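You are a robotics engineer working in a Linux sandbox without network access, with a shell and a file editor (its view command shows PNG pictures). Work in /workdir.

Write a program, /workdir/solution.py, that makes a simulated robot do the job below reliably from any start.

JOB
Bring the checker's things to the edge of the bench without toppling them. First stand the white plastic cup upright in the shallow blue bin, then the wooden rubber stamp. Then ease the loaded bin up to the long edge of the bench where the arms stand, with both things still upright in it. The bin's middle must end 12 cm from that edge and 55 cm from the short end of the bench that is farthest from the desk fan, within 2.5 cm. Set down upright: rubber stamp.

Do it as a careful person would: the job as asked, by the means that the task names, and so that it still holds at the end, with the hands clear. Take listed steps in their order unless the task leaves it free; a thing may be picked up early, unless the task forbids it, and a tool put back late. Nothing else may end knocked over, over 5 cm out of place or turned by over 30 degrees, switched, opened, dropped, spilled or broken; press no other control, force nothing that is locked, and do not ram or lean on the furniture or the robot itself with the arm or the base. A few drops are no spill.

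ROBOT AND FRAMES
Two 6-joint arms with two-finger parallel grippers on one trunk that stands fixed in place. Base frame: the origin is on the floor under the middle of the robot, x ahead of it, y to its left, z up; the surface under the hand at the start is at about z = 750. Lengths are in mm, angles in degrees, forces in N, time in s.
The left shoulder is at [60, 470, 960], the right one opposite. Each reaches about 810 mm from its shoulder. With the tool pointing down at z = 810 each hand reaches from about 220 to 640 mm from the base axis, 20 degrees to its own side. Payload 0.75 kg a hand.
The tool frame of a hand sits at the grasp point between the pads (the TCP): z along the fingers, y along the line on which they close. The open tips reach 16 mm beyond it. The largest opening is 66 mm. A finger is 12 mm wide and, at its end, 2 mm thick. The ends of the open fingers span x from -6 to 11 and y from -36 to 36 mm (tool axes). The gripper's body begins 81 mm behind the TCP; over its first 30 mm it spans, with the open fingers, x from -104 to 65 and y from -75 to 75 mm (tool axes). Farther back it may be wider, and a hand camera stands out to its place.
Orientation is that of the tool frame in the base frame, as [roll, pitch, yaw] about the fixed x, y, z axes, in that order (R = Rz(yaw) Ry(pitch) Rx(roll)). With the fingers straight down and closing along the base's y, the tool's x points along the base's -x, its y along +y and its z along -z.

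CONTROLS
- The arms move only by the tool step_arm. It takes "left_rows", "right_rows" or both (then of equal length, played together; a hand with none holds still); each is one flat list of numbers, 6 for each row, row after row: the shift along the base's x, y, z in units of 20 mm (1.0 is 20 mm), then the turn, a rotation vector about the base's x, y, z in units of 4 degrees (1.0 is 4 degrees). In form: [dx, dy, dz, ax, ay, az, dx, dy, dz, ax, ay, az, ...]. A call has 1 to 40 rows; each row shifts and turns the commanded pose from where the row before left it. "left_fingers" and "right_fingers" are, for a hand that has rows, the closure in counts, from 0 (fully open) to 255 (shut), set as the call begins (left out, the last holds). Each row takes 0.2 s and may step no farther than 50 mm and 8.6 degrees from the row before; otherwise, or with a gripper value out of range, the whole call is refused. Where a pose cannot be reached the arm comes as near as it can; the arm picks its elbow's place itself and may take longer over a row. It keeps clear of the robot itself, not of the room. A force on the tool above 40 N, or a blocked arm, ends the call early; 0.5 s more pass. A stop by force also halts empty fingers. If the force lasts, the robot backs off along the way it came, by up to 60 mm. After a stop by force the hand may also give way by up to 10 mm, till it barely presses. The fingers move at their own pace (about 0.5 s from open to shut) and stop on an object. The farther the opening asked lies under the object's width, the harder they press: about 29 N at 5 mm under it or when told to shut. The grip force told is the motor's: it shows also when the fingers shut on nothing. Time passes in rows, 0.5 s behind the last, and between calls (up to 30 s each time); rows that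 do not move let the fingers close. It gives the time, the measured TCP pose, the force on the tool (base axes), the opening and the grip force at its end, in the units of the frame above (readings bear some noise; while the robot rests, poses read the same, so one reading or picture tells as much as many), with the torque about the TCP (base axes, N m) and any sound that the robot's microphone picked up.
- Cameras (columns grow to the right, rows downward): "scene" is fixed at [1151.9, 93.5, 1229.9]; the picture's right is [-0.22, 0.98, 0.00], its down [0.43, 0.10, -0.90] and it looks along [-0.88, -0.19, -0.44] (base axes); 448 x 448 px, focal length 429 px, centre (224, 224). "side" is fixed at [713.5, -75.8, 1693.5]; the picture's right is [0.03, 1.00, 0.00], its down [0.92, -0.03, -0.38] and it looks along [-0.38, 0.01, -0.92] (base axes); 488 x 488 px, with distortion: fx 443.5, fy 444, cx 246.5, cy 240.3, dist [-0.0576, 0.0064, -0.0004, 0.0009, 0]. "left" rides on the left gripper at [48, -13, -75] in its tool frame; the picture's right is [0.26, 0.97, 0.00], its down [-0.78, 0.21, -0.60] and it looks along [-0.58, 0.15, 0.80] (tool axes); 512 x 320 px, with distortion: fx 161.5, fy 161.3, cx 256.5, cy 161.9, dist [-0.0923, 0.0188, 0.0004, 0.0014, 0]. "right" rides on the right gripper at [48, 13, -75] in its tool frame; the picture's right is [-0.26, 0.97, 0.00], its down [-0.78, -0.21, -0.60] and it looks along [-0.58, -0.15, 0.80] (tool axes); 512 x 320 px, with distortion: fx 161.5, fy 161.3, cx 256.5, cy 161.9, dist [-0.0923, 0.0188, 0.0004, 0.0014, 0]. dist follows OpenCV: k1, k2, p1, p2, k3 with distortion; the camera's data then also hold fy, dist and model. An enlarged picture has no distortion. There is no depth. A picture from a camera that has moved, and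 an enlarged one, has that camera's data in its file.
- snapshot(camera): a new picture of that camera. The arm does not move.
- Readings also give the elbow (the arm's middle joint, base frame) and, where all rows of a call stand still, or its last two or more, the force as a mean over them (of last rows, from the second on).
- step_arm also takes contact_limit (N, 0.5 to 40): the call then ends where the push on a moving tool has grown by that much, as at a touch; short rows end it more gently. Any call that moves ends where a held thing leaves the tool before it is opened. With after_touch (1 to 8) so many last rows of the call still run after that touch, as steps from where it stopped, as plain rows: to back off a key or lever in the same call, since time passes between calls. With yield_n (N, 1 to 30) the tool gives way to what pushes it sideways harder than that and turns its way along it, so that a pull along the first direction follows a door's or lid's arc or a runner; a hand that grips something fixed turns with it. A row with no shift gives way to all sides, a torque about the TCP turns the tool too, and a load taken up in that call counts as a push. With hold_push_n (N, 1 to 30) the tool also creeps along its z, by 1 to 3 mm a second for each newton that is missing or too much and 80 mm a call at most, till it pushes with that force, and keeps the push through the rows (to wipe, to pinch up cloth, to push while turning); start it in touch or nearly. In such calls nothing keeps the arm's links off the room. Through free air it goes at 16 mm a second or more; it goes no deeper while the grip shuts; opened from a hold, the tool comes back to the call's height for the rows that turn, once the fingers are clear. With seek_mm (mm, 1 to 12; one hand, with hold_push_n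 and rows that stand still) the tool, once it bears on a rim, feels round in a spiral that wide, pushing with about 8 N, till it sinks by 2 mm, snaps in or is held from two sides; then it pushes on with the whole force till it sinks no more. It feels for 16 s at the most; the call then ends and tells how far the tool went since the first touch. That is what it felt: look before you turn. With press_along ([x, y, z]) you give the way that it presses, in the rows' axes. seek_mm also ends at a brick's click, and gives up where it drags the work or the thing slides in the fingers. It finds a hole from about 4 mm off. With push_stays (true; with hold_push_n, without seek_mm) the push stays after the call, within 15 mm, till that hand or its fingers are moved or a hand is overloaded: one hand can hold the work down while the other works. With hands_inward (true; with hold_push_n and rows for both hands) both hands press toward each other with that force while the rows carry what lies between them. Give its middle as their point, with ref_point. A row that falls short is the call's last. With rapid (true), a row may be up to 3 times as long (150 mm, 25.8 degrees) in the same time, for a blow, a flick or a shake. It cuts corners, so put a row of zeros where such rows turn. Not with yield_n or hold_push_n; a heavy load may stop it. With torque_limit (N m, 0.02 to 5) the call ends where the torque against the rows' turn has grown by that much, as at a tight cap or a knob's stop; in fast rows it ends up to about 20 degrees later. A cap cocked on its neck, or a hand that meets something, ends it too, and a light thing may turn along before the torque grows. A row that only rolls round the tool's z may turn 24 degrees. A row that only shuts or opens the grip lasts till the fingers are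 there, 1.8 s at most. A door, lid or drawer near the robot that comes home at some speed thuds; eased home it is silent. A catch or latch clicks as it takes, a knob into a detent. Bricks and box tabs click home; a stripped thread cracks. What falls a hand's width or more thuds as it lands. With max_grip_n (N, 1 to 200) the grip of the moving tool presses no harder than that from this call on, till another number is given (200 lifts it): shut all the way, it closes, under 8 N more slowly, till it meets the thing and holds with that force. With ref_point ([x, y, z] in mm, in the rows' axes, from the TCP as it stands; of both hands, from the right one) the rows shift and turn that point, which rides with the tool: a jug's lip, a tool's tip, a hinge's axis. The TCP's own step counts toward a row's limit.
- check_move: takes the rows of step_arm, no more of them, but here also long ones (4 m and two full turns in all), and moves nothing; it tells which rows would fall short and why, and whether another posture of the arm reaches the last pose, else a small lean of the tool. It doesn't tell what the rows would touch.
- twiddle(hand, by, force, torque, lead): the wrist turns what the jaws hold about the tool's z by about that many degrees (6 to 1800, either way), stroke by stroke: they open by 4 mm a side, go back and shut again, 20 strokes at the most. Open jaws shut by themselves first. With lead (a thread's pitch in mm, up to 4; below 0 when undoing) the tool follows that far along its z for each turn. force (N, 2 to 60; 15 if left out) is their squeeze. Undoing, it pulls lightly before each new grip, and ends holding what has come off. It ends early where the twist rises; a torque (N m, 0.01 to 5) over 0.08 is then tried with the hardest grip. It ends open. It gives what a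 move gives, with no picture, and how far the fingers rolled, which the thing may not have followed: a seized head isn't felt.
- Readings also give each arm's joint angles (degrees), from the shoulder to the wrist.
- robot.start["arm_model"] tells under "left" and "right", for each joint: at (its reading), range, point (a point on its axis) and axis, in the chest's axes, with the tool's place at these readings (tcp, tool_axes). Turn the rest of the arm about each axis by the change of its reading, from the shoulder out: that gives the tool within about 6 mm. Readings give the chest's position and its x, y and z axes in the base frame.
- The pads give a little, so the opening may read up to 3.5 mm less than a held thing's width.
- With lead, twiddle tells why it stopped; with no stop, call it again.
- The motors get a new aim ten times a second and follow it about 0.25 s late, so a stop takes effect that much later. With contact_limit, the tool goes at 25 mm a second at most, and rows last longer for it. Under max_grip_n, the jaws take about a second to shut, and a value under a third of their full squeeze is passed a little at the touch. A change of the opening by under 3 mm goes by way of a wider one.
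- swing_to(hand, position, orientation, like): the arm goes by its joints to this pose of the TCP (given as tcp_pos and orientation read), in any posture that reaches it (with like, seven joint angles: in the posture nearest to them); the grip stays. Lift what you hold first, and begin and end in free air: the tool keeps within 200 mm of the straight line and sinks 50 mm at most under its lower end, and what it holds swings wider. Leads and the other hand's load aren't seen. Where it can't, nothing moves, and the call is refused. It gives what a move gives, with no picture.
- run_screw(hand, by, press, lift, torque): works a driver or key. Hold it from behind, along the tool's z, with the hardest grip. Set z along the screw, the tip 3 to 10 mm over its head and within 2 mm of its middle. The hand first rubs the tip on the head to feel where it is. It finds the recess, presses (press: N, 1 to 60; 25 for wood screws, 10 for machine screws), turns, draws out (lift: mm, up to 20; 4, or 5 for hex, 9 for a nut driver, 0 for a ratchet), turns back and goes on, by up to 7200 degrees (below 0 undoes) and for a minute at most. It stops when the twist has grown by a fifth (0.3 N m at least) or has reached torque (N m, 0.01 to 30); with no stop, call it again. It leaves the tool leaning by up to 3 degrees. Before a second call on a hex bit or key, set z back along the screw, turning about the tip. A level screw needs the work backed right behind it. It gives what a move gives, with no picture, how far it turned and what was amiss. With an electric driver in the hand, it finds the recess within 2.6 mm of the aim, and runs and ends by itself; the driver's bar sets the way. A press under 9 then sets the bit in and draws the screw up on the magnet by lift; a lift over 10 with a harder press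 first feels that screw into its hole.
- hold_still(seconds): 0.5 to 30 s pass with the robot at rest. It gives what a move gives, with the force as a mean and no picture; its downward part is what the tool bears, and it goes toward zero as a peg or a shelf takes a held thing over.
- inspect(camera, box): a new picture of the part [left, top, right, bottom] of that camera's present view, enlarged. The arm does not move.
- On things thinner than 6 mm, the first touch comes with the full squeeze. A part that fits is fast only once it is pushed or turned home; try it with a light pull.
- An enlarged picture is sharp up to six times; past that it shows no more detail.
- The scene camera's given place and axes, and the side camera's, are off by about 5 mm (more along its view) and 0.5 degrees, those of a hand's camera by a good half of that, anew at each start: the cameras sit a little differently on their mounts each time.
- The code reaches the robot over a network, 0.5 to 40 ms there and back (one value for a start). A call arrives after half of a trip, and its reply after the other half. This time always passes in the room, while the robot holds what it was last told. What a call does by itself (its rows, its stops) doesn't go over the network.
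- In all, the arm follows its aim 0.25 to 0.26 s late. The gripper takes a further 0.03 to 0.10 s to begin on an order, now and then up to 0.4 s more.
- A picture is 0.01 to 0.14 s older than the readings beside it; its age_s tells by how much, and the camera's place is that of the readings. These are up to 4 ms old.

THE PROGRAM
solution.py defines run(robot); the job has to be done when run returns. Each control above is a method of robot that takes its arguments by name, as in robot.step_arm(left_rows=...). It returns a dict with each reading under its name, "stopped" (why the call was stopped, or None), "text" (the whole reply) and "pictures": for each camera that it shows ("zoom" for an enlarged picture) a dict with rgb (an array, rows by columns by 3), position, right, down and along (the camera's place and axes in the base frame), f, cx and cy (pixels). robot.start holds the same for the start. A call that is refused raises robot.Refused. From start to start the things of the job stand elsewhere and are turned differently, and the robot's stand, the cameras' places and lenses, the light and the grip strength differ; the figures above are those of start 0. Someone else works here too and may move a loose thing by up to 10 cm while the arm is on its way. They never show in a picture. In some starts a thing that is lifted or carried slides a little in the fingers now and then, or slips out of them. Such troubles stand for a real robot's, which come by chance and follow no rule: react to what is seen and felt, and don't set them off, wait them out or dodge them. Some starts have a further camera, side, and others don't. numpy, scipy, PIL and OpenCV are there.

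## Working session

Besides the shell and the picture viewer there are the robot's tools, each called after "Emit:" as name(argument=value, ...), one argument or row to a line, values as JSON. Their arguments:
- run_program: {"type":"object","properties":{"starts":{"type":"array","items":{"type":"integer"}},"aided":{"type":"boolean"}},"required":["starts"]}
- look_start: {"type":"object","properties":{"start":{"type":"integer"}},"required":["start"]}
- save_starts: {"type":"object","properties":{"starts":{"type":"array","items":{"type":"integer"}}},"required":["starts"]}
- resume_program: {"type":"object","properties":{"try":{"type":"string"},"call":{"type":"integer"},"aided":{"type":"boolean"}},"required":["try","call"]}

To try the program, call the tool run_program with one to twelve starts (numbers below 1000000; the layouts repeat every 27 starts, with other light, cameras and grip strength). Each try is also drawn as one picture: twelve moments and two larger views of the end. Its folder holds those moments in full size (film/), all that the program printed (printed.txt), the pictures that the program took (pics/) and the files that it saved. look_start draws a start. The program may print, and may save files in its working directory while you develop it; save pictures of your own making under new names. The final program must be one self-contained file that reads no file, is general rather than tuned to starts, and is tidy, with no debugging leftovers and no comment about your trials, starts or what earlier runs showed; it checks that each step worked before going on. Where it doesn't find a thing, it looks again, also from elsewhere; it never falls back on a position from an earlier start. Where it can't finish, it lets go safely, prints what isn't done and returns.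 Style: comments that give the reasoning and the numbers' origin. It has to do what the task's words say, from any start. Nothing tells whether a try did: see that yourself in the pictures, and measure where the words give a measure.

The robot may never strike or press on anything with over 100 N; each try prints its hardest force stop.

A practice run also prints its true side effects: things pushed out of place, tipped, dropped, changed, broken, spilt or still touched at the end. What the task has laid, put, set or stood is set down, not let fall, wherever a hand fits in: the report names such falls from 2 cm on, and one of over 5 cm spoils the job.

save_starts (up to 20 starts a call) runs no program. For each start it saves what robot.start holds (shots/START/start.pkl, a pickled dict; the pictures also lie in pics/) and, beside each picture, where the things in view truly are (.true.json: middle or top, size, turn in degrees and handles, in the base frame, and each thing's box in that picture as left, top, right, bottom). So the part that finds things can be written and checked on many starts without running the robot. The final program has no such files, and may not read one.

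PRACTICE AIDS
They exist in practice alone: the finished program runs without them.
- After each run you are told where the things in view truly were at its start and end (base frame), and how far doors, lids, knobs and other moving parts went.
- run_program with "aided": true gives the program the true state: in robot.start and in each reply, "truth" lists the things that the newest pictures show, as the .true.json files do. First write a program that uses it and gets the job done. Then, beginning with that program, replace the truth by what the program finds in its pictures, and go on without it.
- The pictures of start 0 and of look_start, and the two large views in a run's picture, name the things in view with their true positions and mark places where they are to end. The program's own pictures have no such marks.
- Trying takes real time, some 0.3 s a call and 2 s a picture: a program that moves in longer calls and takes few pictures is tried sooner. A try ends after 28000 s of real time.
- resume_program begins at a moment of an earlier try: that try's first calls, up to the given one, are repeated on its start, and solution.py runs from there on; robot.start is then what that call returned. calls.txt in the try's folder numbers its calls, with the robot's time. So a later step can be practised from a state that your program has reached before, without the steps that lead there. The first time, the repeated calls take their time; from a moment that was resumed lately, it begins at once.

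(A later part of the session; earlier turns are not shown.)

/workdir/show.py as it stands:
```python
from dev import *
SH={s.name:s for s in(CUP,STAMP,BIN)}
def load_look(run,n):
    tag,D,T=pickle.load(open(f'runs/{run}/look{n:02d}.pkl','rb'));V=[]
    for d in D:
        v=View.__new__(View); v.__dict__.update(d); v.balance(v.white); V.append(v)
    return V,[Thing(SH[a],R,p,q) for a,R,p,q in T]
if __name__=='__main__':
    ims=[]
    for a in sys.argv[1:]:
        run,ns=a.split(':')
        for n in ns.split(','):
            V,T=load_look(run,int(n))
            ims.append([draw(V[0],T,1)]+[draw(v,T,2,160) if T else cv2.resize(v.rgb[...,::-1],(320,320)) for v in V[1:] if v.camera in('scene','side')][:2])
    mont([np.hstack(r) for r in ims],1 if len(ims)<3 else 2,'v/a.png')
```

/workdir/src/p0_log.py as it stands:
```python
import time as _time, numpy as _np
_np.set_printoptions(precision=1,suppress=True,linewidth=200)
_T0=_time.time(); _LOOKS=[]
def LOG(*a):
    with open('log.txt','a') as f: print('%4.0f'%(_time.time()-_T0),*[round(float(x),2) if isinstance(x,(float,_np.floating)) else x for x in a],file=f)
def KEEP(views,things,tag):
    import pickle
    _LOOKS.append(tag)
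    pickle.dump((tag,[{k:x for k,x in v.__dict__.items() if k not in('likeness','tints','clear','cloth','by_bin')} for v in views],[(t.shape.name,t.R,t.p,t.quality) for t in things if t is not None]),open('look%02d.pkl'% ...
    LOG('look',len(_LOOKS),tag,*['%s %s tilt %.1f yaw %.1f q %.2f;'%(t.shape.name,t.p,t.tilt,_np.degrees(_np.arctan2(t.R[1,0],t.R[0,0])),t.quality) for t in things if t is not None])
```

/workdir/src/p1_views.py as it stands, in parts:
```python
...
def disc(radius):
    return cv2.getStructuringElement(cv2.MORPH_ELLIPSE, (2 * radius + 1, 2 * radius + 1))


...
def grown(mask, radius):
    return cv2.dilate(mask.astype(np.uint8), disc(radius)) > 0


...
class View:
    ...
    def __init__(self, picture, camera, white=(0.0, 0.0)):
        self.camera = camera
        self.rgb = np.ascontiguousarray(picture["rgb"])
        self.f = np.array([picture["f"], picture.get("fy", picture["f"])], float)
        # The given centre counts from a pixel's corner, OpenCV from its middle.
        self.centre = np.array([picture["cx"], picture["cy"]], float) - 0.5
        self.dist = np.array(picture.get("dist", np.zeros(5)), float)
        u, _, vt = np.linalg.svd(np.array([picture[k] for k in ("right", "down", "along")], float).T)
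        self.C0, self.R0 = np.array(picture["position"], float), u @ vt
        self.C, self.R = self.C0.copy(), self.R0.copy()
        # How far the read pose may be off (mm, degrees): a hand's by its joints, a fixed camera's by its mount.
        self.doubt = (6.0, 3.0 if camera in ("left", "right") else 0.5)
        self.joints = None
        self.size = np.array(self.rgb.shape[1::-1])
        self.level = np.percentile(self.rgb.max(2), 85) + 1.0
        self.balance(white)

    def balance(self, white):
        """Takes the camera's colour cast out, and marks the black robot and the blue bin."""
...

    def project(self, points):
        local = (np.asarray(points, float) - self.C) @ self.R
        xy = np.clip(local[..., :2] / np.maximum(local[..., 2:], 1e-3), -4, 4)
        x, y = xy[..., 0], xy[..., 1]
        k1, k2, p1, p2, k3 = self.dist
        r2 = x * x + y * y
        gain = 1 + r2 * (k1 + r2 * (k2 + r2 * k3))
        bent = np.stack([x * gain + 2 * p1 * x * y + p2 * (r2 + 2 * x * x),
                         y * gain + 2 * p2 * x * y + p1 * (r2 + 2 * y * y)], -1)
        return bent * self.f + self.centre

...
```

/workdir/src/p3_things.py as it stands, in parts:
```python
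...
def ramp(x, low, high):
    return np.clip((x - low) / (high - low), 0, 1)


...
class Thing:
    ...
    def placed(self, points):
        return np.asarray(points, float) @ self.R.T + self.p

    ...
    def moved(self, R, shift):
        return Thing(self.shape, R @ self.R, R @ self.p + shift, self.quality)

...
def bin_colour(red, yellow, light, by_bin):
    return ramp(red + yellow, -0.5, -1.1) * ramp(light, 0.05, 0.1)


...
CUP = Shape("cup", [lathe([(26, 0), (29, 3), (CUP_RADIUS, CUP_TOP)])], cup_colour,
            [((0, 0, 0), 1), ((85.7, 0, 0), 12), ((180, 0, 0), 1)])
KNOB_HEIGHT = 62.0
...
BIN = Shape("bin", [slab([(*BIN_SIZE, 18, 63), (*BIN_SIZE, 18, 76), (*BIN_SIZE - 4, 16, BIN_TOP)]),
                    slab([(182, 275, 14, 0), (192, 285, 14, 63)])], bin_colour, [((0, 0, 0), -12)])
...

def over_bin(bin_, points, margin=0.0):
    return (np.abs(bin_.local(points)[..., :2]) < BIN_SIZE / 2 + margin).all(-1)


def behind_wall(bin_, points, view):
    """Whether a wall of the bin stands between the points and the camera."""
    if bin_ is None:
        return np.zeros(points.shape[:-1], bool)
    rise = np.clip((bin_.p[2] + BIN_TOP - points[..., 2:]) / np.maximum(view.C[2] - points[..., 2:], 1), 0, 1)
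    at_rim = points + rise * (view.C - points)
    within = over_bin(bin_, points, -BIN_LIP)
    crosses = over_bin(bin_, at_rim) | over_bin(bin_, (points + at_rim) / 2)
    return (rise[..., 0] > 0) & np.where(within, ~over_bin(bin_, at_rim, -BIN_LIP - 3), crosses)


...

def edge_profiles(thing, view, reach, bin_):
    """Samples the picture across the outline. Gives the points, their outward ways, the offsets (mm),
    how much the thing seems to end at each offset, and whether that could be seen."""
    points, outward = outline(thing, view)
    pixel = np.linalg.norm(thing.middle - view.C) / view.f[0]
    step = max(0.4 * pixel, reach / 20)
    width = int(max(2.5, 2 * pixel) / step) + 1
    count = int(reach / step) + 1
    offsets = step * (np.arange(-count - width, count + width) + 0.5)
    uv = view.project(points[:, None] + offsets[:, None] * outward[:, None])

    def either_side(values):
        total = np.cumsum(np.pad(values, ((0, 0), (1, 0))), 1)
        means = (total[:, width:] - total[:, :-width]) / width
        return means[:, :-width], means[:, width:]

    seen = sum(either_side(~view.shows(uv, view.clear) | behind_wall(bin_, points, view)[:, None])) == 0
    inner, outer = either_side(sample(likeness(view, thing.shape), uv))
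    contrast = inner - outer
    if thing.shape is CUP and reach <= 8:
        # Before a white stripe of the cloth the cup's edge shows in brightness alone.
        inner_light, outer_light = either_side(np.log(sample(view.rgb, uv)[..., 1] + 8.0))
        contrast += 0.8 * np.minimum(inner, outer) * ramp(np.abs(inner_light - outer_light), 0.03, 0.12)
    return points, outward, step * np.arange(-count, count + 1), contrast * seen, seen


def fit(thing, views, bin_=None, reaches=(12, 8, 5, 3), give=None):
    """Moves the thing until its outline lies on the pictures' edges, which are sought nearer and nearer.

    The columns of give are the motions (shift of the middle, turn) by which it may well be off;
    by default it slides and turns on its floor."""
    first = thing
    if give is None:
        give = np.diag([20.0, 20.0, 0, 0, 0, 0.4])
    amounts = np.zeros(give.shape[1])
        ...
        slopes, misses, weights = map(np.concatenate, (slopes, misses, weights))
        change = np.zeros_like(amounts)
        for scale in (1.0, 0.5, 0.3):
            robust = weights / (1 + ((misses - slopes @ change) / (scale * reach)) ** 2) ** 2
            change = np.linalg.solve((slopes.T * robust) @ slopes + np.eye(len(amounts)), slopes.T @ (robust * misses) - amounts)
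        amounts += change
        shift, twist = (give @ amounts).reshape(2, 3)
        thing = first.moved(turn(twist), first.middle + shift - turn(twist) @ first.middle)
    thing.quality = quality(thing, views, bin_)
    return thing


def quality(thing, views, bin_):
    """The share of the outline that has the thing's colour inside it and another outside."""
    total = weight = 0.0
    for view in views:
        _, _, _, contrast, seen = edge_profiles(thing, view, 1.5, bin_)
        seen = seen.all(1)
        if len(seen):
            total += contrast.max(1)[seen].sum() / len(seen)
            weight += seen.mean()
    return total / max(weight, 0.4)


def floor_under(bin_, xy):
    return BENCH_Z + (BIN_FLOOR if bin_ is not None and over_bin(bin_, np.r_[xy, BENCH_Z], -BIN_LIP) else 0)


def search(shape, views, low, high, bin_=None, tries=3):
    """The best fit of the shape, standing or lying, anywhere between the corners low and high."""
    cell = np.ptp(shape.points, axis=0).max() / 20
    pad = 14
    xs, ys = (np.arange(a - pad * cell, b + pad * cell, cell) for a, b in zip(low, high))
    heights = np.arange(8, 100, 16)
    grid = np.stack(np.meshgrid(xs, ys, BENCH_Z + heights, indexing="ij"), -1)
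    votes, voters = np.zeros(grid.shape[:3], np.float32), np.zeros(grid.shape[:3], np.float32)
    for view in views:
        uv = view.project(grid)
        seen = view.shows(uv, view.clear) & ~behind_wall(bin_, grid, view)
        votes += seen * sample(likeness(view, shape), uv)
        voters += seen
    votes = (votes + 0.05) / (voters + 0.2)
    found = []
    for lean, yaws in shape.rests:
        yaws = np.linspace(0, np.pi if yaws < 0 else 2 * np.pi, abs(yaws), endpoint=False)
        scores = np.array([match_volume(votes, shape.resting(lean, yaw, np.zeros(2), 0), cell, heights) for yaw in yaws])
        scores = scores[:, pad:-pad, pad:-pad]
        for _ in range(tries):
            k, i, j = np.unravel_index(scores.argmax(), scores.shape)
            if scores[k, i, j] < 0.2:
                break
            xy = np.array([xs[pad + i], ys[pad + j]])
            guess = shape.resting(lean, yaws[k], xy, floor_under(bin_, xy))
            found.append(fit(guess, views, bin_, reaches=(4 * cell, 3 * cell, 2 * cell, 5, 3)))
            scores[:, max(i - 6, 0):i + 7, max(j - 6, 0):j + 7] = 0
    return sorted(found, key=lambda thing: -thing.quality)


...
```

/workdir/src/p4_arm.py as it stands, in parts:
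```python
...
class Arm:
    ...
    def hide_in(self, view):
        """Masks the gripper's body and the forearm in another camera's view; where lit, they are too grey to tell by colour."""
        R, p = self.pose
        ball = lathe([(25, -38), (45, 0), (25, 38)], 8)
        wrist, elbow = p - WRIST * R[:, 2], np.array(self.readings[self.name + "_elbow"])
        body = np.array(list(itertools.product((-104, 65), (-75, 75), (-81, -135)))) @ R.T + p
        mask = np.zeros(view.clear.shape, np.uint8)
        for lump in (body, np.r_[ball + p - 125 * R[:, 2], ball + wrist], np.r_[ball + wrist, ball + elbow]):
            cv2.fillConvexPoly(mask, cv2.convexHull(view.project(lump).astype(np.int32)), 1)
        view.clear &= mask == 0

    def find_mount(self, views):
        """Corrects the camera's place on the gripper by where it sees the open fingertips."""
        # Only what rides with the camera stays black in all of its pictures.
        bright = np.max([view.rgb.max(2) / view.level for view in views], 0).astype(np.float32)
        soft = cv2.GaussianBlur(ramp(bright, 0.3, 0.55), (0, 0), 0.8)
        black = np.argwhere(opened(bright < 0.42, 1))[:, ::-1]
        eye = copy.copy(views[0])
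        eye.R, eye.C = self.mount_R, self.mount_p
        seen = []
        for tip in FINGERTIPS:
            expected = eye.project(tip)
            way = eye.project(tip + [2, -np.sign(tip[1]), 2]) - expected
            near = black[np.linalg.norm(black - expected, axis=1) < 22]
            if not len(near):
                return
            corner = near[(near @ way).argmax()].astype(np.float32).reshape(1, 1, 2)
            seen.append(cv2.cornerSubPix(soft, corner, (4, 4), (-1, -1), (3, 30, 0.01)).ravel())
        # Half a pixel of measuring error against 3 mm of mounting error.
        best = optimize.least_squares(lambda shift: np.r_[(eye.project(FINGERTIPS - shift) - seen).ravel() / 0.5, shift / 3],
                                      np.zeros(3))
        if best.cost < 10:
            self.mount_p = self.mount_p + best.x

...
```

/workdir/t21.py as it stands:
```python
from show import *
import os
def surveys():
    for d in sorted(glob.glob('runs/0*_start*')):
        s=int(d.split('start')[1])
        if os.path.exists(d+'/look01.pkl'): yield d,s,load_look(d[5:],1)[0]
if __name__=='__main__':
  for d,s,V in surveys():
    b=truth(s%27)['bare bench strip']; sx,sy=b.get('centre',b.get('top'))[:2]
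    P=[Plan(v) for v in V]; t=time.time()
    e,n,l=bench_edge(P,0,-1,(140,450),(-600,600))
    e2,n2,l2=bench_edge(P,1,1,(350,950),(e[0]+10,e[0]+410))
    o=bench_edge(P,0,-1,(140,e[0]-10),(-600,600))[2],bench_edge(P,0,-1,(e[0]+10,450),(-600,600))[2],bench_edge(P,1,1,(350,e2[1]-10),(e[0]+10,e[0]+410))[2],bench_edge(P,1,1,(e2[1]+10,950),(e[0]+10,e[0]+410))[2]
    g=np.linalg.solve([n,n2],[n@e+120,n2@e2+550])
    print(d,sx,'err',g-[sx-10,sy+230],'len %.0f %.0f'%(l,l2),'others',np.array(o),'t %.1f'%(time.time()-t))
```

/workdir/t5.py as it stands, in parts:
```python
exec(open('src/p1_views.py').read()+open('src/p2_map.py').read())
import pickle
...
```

View /workdir/v/a.png

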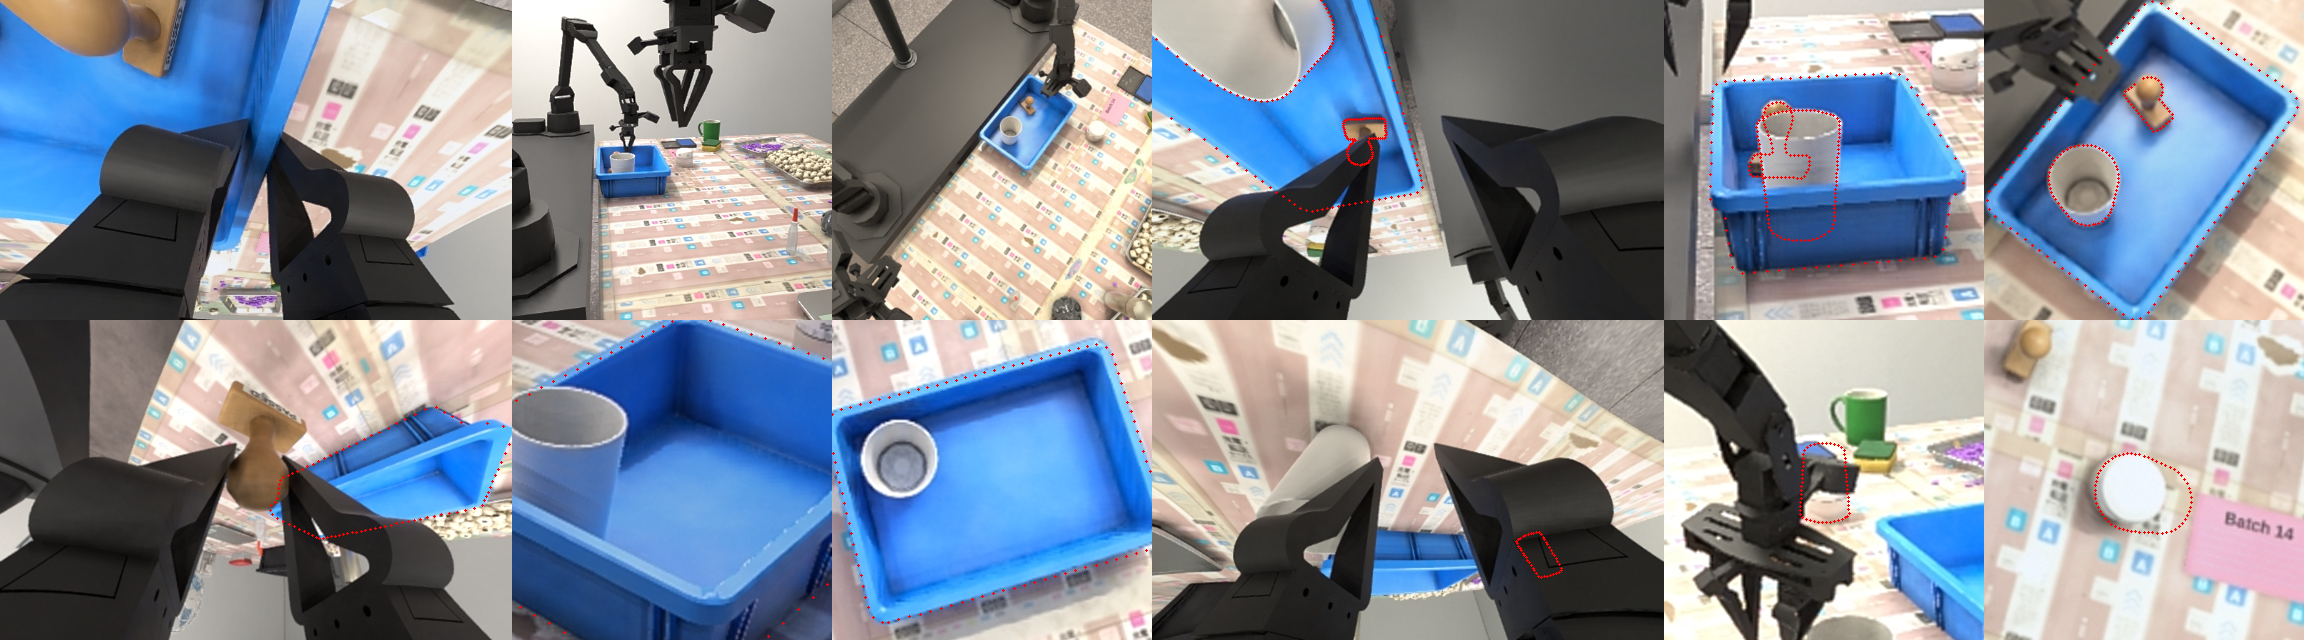

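```bash
cd /workdir && mkdir -p old && cp -r src old/src_009 && cp solution.py old/solution_009.py && rm src/p0_log.py && python3 - <<'E'
s=open('src/p1_views.py').read()
s=s.replace('''        self.joints = None
''','''        self.joints = self.bin = None
''')
s=s.replace('''    def project(self, points):''','''    def hide(self, lumps):
        """Counts as unseen what lies within the outlines of these convex lumps of points."""
        mask = np.zeros(self.clear.shape, np.uint8)
        for lump in lumps:
            lump = lump[(lump - self.C) @ self.R[:, 2] > 10]
            if len(lump):
                cv2.fillConvexPoly(mask, cv2.convexHull(np.rint(self.project(lump)).astype(np.int32)), 1)
        self.clear = self.clear & ~grown(mask, 1)

    def project(self, points):''')
open('src/p1_views.py','w').write(s)

s=open('src/p3_things.py').read()
s=s.replace('''    return ramp(red + yellow, -0.5, -1.1) * ramp(light, 0.05, 0.1)''','''    """Deep blue, but only pale blue where the rim glints."""
    return (0.6 * ramp(red + yellow, -0.2, -0.5) + 0.4 * ramp(red + yellow, -0.5, -1.1)) * ramp(light, 0.05, 0.1)''')
s=s.replace("[((0, 0, 0), 1), ((85.7, 0, 0), 12), ((180, 0, 0), 1)])","[((0, 0, 0), 1), ((85.7, 0, 0), 12)])")
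s=s.replace('''def behind_wall(bin_, points, view):
    """Whether a wall of the bin stands between the points and the camera."""
    if bin_ is None:
''','''def among(others, views):
    """Copies of the views that allow for other things: blind where the cup or the stamp shows, aware of the bin."""
    views = [copy.copy(view) for view in views]
    for view, other in itertools.product(views, others):
        if other.shape is BIN:
            view.bin = other
        else:
            view.hide(other.placed(part) for part in other.shape.parts)
    return views


def behind_wall(points, view):
    """Whether a wall of the bin stands between the points and the camera."""
    bin_ = view.bin
    if bin_ is None:
''')
s=s.replace("def edge_profiles(thing, view, reach, bin_):","def edge_profiles(thing, view, reach):").replace("behind_wall(bin_, points, view)[:, None]","behind_wall(points, view)[:, None]")
s=s.replace("def fit(thing, views, bin_=None, reaches","def fit(thing, views, reaches").replace("edge_profiles(thing, view, reach, bin_)","edge_profiles(thing, view, reach)").replace("quality(thing, views, bin_)","quality(thing, views)")
s=s.replace("edge_profiles(thing, view, 1.5, bin_)","edge_profiles(thing, view, 3 if thing.shape is BIN else 1.5)")
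s=s.replace("def search(shape, views, low, high, bin_=None, tries=3):","def search(shape, views, low, high, tries=4):").replace("behind_wall(bin_, grid, view)","behind_wall(grid, view)")
s=s.replace("floor_under(bin_, xy))\n            found.append(fit(guess, views, bin_, reaches","floor_under(views[0].bin, xy))\n            found.append(fit(guess, views, reaches")
s=s.replace("if scores[k, i, j] < 0.2:","if scores[k, i, j] < 0.12:")
s=s.replace('''def over_bin(''','''def white_on(cup, views):
    """The colour cast of a camera, from the white cup: unlike the stripes it is seldom overexposed."""
    tints = []
    for view in views:
        mask = np.zeros(view.clear.shape, np.uint8)
        cv2.fillConvexPoly(mask, cv2.convexHull(view.project(cup.placed(CUP.points)).astype(np.int32)), 1)
        mask = (cv2.erode(mask, disc(2)) > 0) & view.clear & (view.rgb.max(2) < 250)
        tints.append(np.c_[view.tints[0][mask], view.tints[1][mask]])
    tints = np.concatenate(tints)
    # The pink cloth shines on the cup, so the correction is held to 0.05 and is taken at two thirds.
    return views[0].white + (2 / 3 * np.clip(np.median(tints, 0), -0.075, 0.075) if len(tints) > 500 else 0)


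def over_bin(''')
open('src/p3_things.py','w').write(s)

s=open('src/p4_arm.py').read()
a=s.index("        mask = np.zeros(view.clear.shape, np.uint8)\n        for lump"); b=s.index("    def find_mount")
s=s[:a]+"        view.hide([body, np.r_[ball + p - 125 * R[:, 2], ball + wrist], np.r_[ball + wrist, ball + elbow]])\n\n"+s[b:]
open('src/p4_arm.py','w').write(s)
s=open('show.py').read().replace("v.__dict__.update(d);","v.__dict__.update(d); v.bin=None; v.white=np.array(v.white);").replace("v.balance(v.white); V.append","c=d.get('clear'); v.balance(v.white); v.clear=v.clear if c is None else c; V.append")
open('show.py','w').write(s)
E
cat > t23.py <<'E'
# every saved look: quality of the true thing and of the best decoy
from t21 import *
import re
LO,HI=np.array([190.,-650]),np.array([780.,650])
for d,s,V0 in surveys():
    if str(s) not in sys.argv[1:]: continue
    run=d[5:]; T={t.shape:t for t in load_look(run,1)[1]}
    W={c:white_on(T[CUP],[v for v in V0 if v.camera==c]) for c in {v.camera for v in V0}}
    n=1; print(run)
    while os.path.exists(f'{d}/look{n:02d}.pkl') and n<26:
        tag=pickle.load(open(f'{d}/look{n:02d}.pkl','rb'))[0]; V,L=load_look(run,n); n+=1
        for v in V:
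            c=v.clear; v.balance(W[v.camera]); v.clear=c
        if not L and tag=='look_at': L=[T[BIN].moved(np.eye(3),np.array([0,192.,0]))] if s==7 else []
        if s==12 and n>3: L=[T[CUP]] if n==4 else []
        for t in L: T[t.shape]=t
        if tag=='in_hand': continue
        for t in L:
            U=among([o for k,o in T.items() if k is not t.shape],V)
            f=fit(t,U); o='%2d %-7s %-5s old %.2f new %.2f d %.1f'%(n-1,tag,t.shape.name,t.quality,f.quality,np.linalg.norm(f.p-t.p))
            if t.shape is not BIN:
                t0=time.time(); F=search(t.shape,U,t.p[:2]-160,t.p[:2]+160); t0=time.time()-t0
                hit=[x for x in F if np.linalg.norm(x.middle-f.middle)<6 and x.tilt<5]; miss=[x for x in F if x not in hit]
                o+=' local %.1fs hit %.2f miss %s'%(t0,hit[0].quality if hit else 0,['%.2f d%d t%d'%(x.quality,np.linalg.norm(x.middle-f.middle),x.tilt) for x in miss[:2]])
                if tag=='all': o+=' far %s'%['%.2f %s t%d'%(x.quality,x.p[:2].round(),x.tilt) for x in search(t.shape,U,LO,HI) if np.linalg.norm(x.middle-f.middle)>60][:1]
            print(o)
E
python3 t23.py 7 12 8
```

```text
009_start12
 1 all     bin   old 0.68 new 0.70 d 0.4
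 1 all     cup   old 0.68 new 0.74 d 0.1 local 0.6s hit 0.73 miss ['0.40 d24 t85', '0.36 d22 t85'] far ['0.50 [ 725. -362.] t85']
 1 all     stamp old 0.80 new 0.80 d 0.1 local 1.3s hit 0.80 miss ['0.39 d33 t88', '0.34 d37 t88'] far ['0.26 [698. 373.] t0']
 2 look_at cup   old 0.60 new 0.73 d 0.0 local 0.2s hit 0.74 miss ['0.45 d219 t0', '0.35 d25 t85']
 3 look_at cup   old 0.60 new 0.26 d 1.9 local 0.3s hit 0.00 miss ['0.81 d104 t0', '0.47 d125 t85']
009_start7
 1 all     bin   old 0.66 new 0.69 d 1.1
 1 all     cup   old 0.83 new 0.84 d 0.1 local 1.0s hit 0.83 miss ['0.40 d13 t0', '0.37 d32 t85'] far ['0.61 [561. 509.] t85']
 1 all     stamp old 0.79 new 0.78 d 0.1 local 1.5s hit 0.78 miss ['0.38 d38 t88', '0.37 d19 t105'] far ['0.31 [645. 374.] t0']
 2 look_at cup   old 0.76 new 0.80 d 0.3 local 0.2s hit 0.80 miss ['0.45 d28 t85', '0.40 d26 t85']
 3 look_at cup   old 0.75 new 0.80 d 0.2 local 0.3s hit 0.80 miss ['0.40 d27 t85', '0.36 d71 t0']
 5 look_at bin   old 0.59 new 0.65 d 1.2
 8 look_at cup   old 0.95 new 0.95 d 0.2 local 0.3s hit 0.95 miss ['0.47 d233 t85', '0.45 d43 t85']
 9 look_at stamp old 0.71 new 0.60 d 0.0 local 0.8s hit 0.61 miss ['0.28 d19 t105', '0.26 d17 t0']
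10 look_at stamp old 0.81 new 0.67 d 0.0 local 0.8s hit 0.69 miss ['0.33 d17 t0', '0.27 d20 t105']
12 look_at bin   old 0.66 new 0.66 d 1.3
15 look_at stamp old 0.69 new 0.79 d 0.0 local 0.8s hit 0.80 miss ['0.50 d19 t105', '0.31 d20 t105']
16 look_at bin   old 0.68 new 0.66 d 0.8
17 look_at bin   old 0.67 new 0.65 d 0.4
18 look_at bin   old 0.47 new 0.61 d 1.6
19 all     bin   old 0.51 new 0.64 d 1.4
19 all     cup   old 0.90 new 0.90 d 0.1 local 0.2s hit 0.90 miss ['0.36 d22 t85', '0.34 d177 t0'] far ['0.57 [ 719. -354.] t0']
19 all     stamp old 0.50 new 0.68 d 0.5 local 0.6s hit 0.68 miss ['0.39 d33 t88', '0.33 d21 t105'] far ['0.33 [651. 372.] t0']
20 look_at bin   old 0.58 new 0.66 d 1.6
21 look_at bin   old 0.55 new 0.63 d 1.6
22 look_at bin   old 0.55 new 0.59 d 1.6
009_start8
 1 all     bin   old 0.76 new 0.73 d 1.2
 1 all     cup   old 0.81 new 0.79 d 0.2 local 0.6s hit 0.79 miss ['0.51 d18 t85', '0.37 d238 t85'] far ['0.58 [ 719. -299.] t85']
 1 all     stamp old 0.83 new 0.82 d 0.3 local 1.2s hit 0.84 miss ['0.47 d21 t105', '0.45 d20 t105'] far ['0.23 [690. 427.] t0']
 2 look_at cup   old 0.83 new 0.82 d 0.1 local 0.3s hit 0.81 miss ['0.49 d131 t85', '0.42 d18 t85']
 3 look_at cup   old 0.84 new 0.84 d 0.1 local 0.3s hit 0.84 miss ['0.45 d26 t85', '0.42 d30 t85']
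 4 look_at cup   old 0.84 new 0.84 d 0.1 local 0.3s hit 0.84 miss ['0.49 d22 t85', '0.49 d22 t85']
 5 look_at cup   old 0.84 new 0.79 d 7.6 local 0.3s hit 0.79 miss ['0.49 d29 t85', '0.47 d51 t85']
 7 look_at bin   old 0.69 new 0.70 d 1.6
10 look_at cup   old 0.95 new 0.95 d 0.0 local 0.3s hit 0.95 miss ['0.54 d145 t85', '0.42 d28 t85']
11 look_at stamp old 0.79 new 0.76 d 0.1 local 0.7s hit 0.76 miss ['0.42 d20 t105', '0.38 d20 t105']
12 look_at stamp old 0.80 new 0.76 d 0.1 local 0.7s hit 0.76 miss ['0.35 d34 t88', '0.34 d20 t105']
14 look_at bin   old 0.72 new 0.73 d 1.2
17 look_at stamp old 0.78 new 0.78 d 0.3 local 0.6s hit 0.78 miss ['0.49 d7 t0', '0.35 d20 t105']
18 look_at stamp old 0.79 new 0.76 d 0.0 local 0.6s hit 0.78 miss ['0.47 d19 t105', '0.39 d19 t105']
19 look_at stamp old 0.80 new 0.79 d 0.1 local 0.7s hit 0.79 miss ['0.43 d18 t105', '0.40 d20 t105']
21 look_at bin   old 0.70 new 0.65 d 0.8
24 look_at stamp old 0.76 new 0.67 d 0.1 local 0.7s hit 0.68 miss ['0.39 d19 t105', '0.37 d20 t105']
25 look_at bin   old 0.75 new 0.75 d 2.0
```

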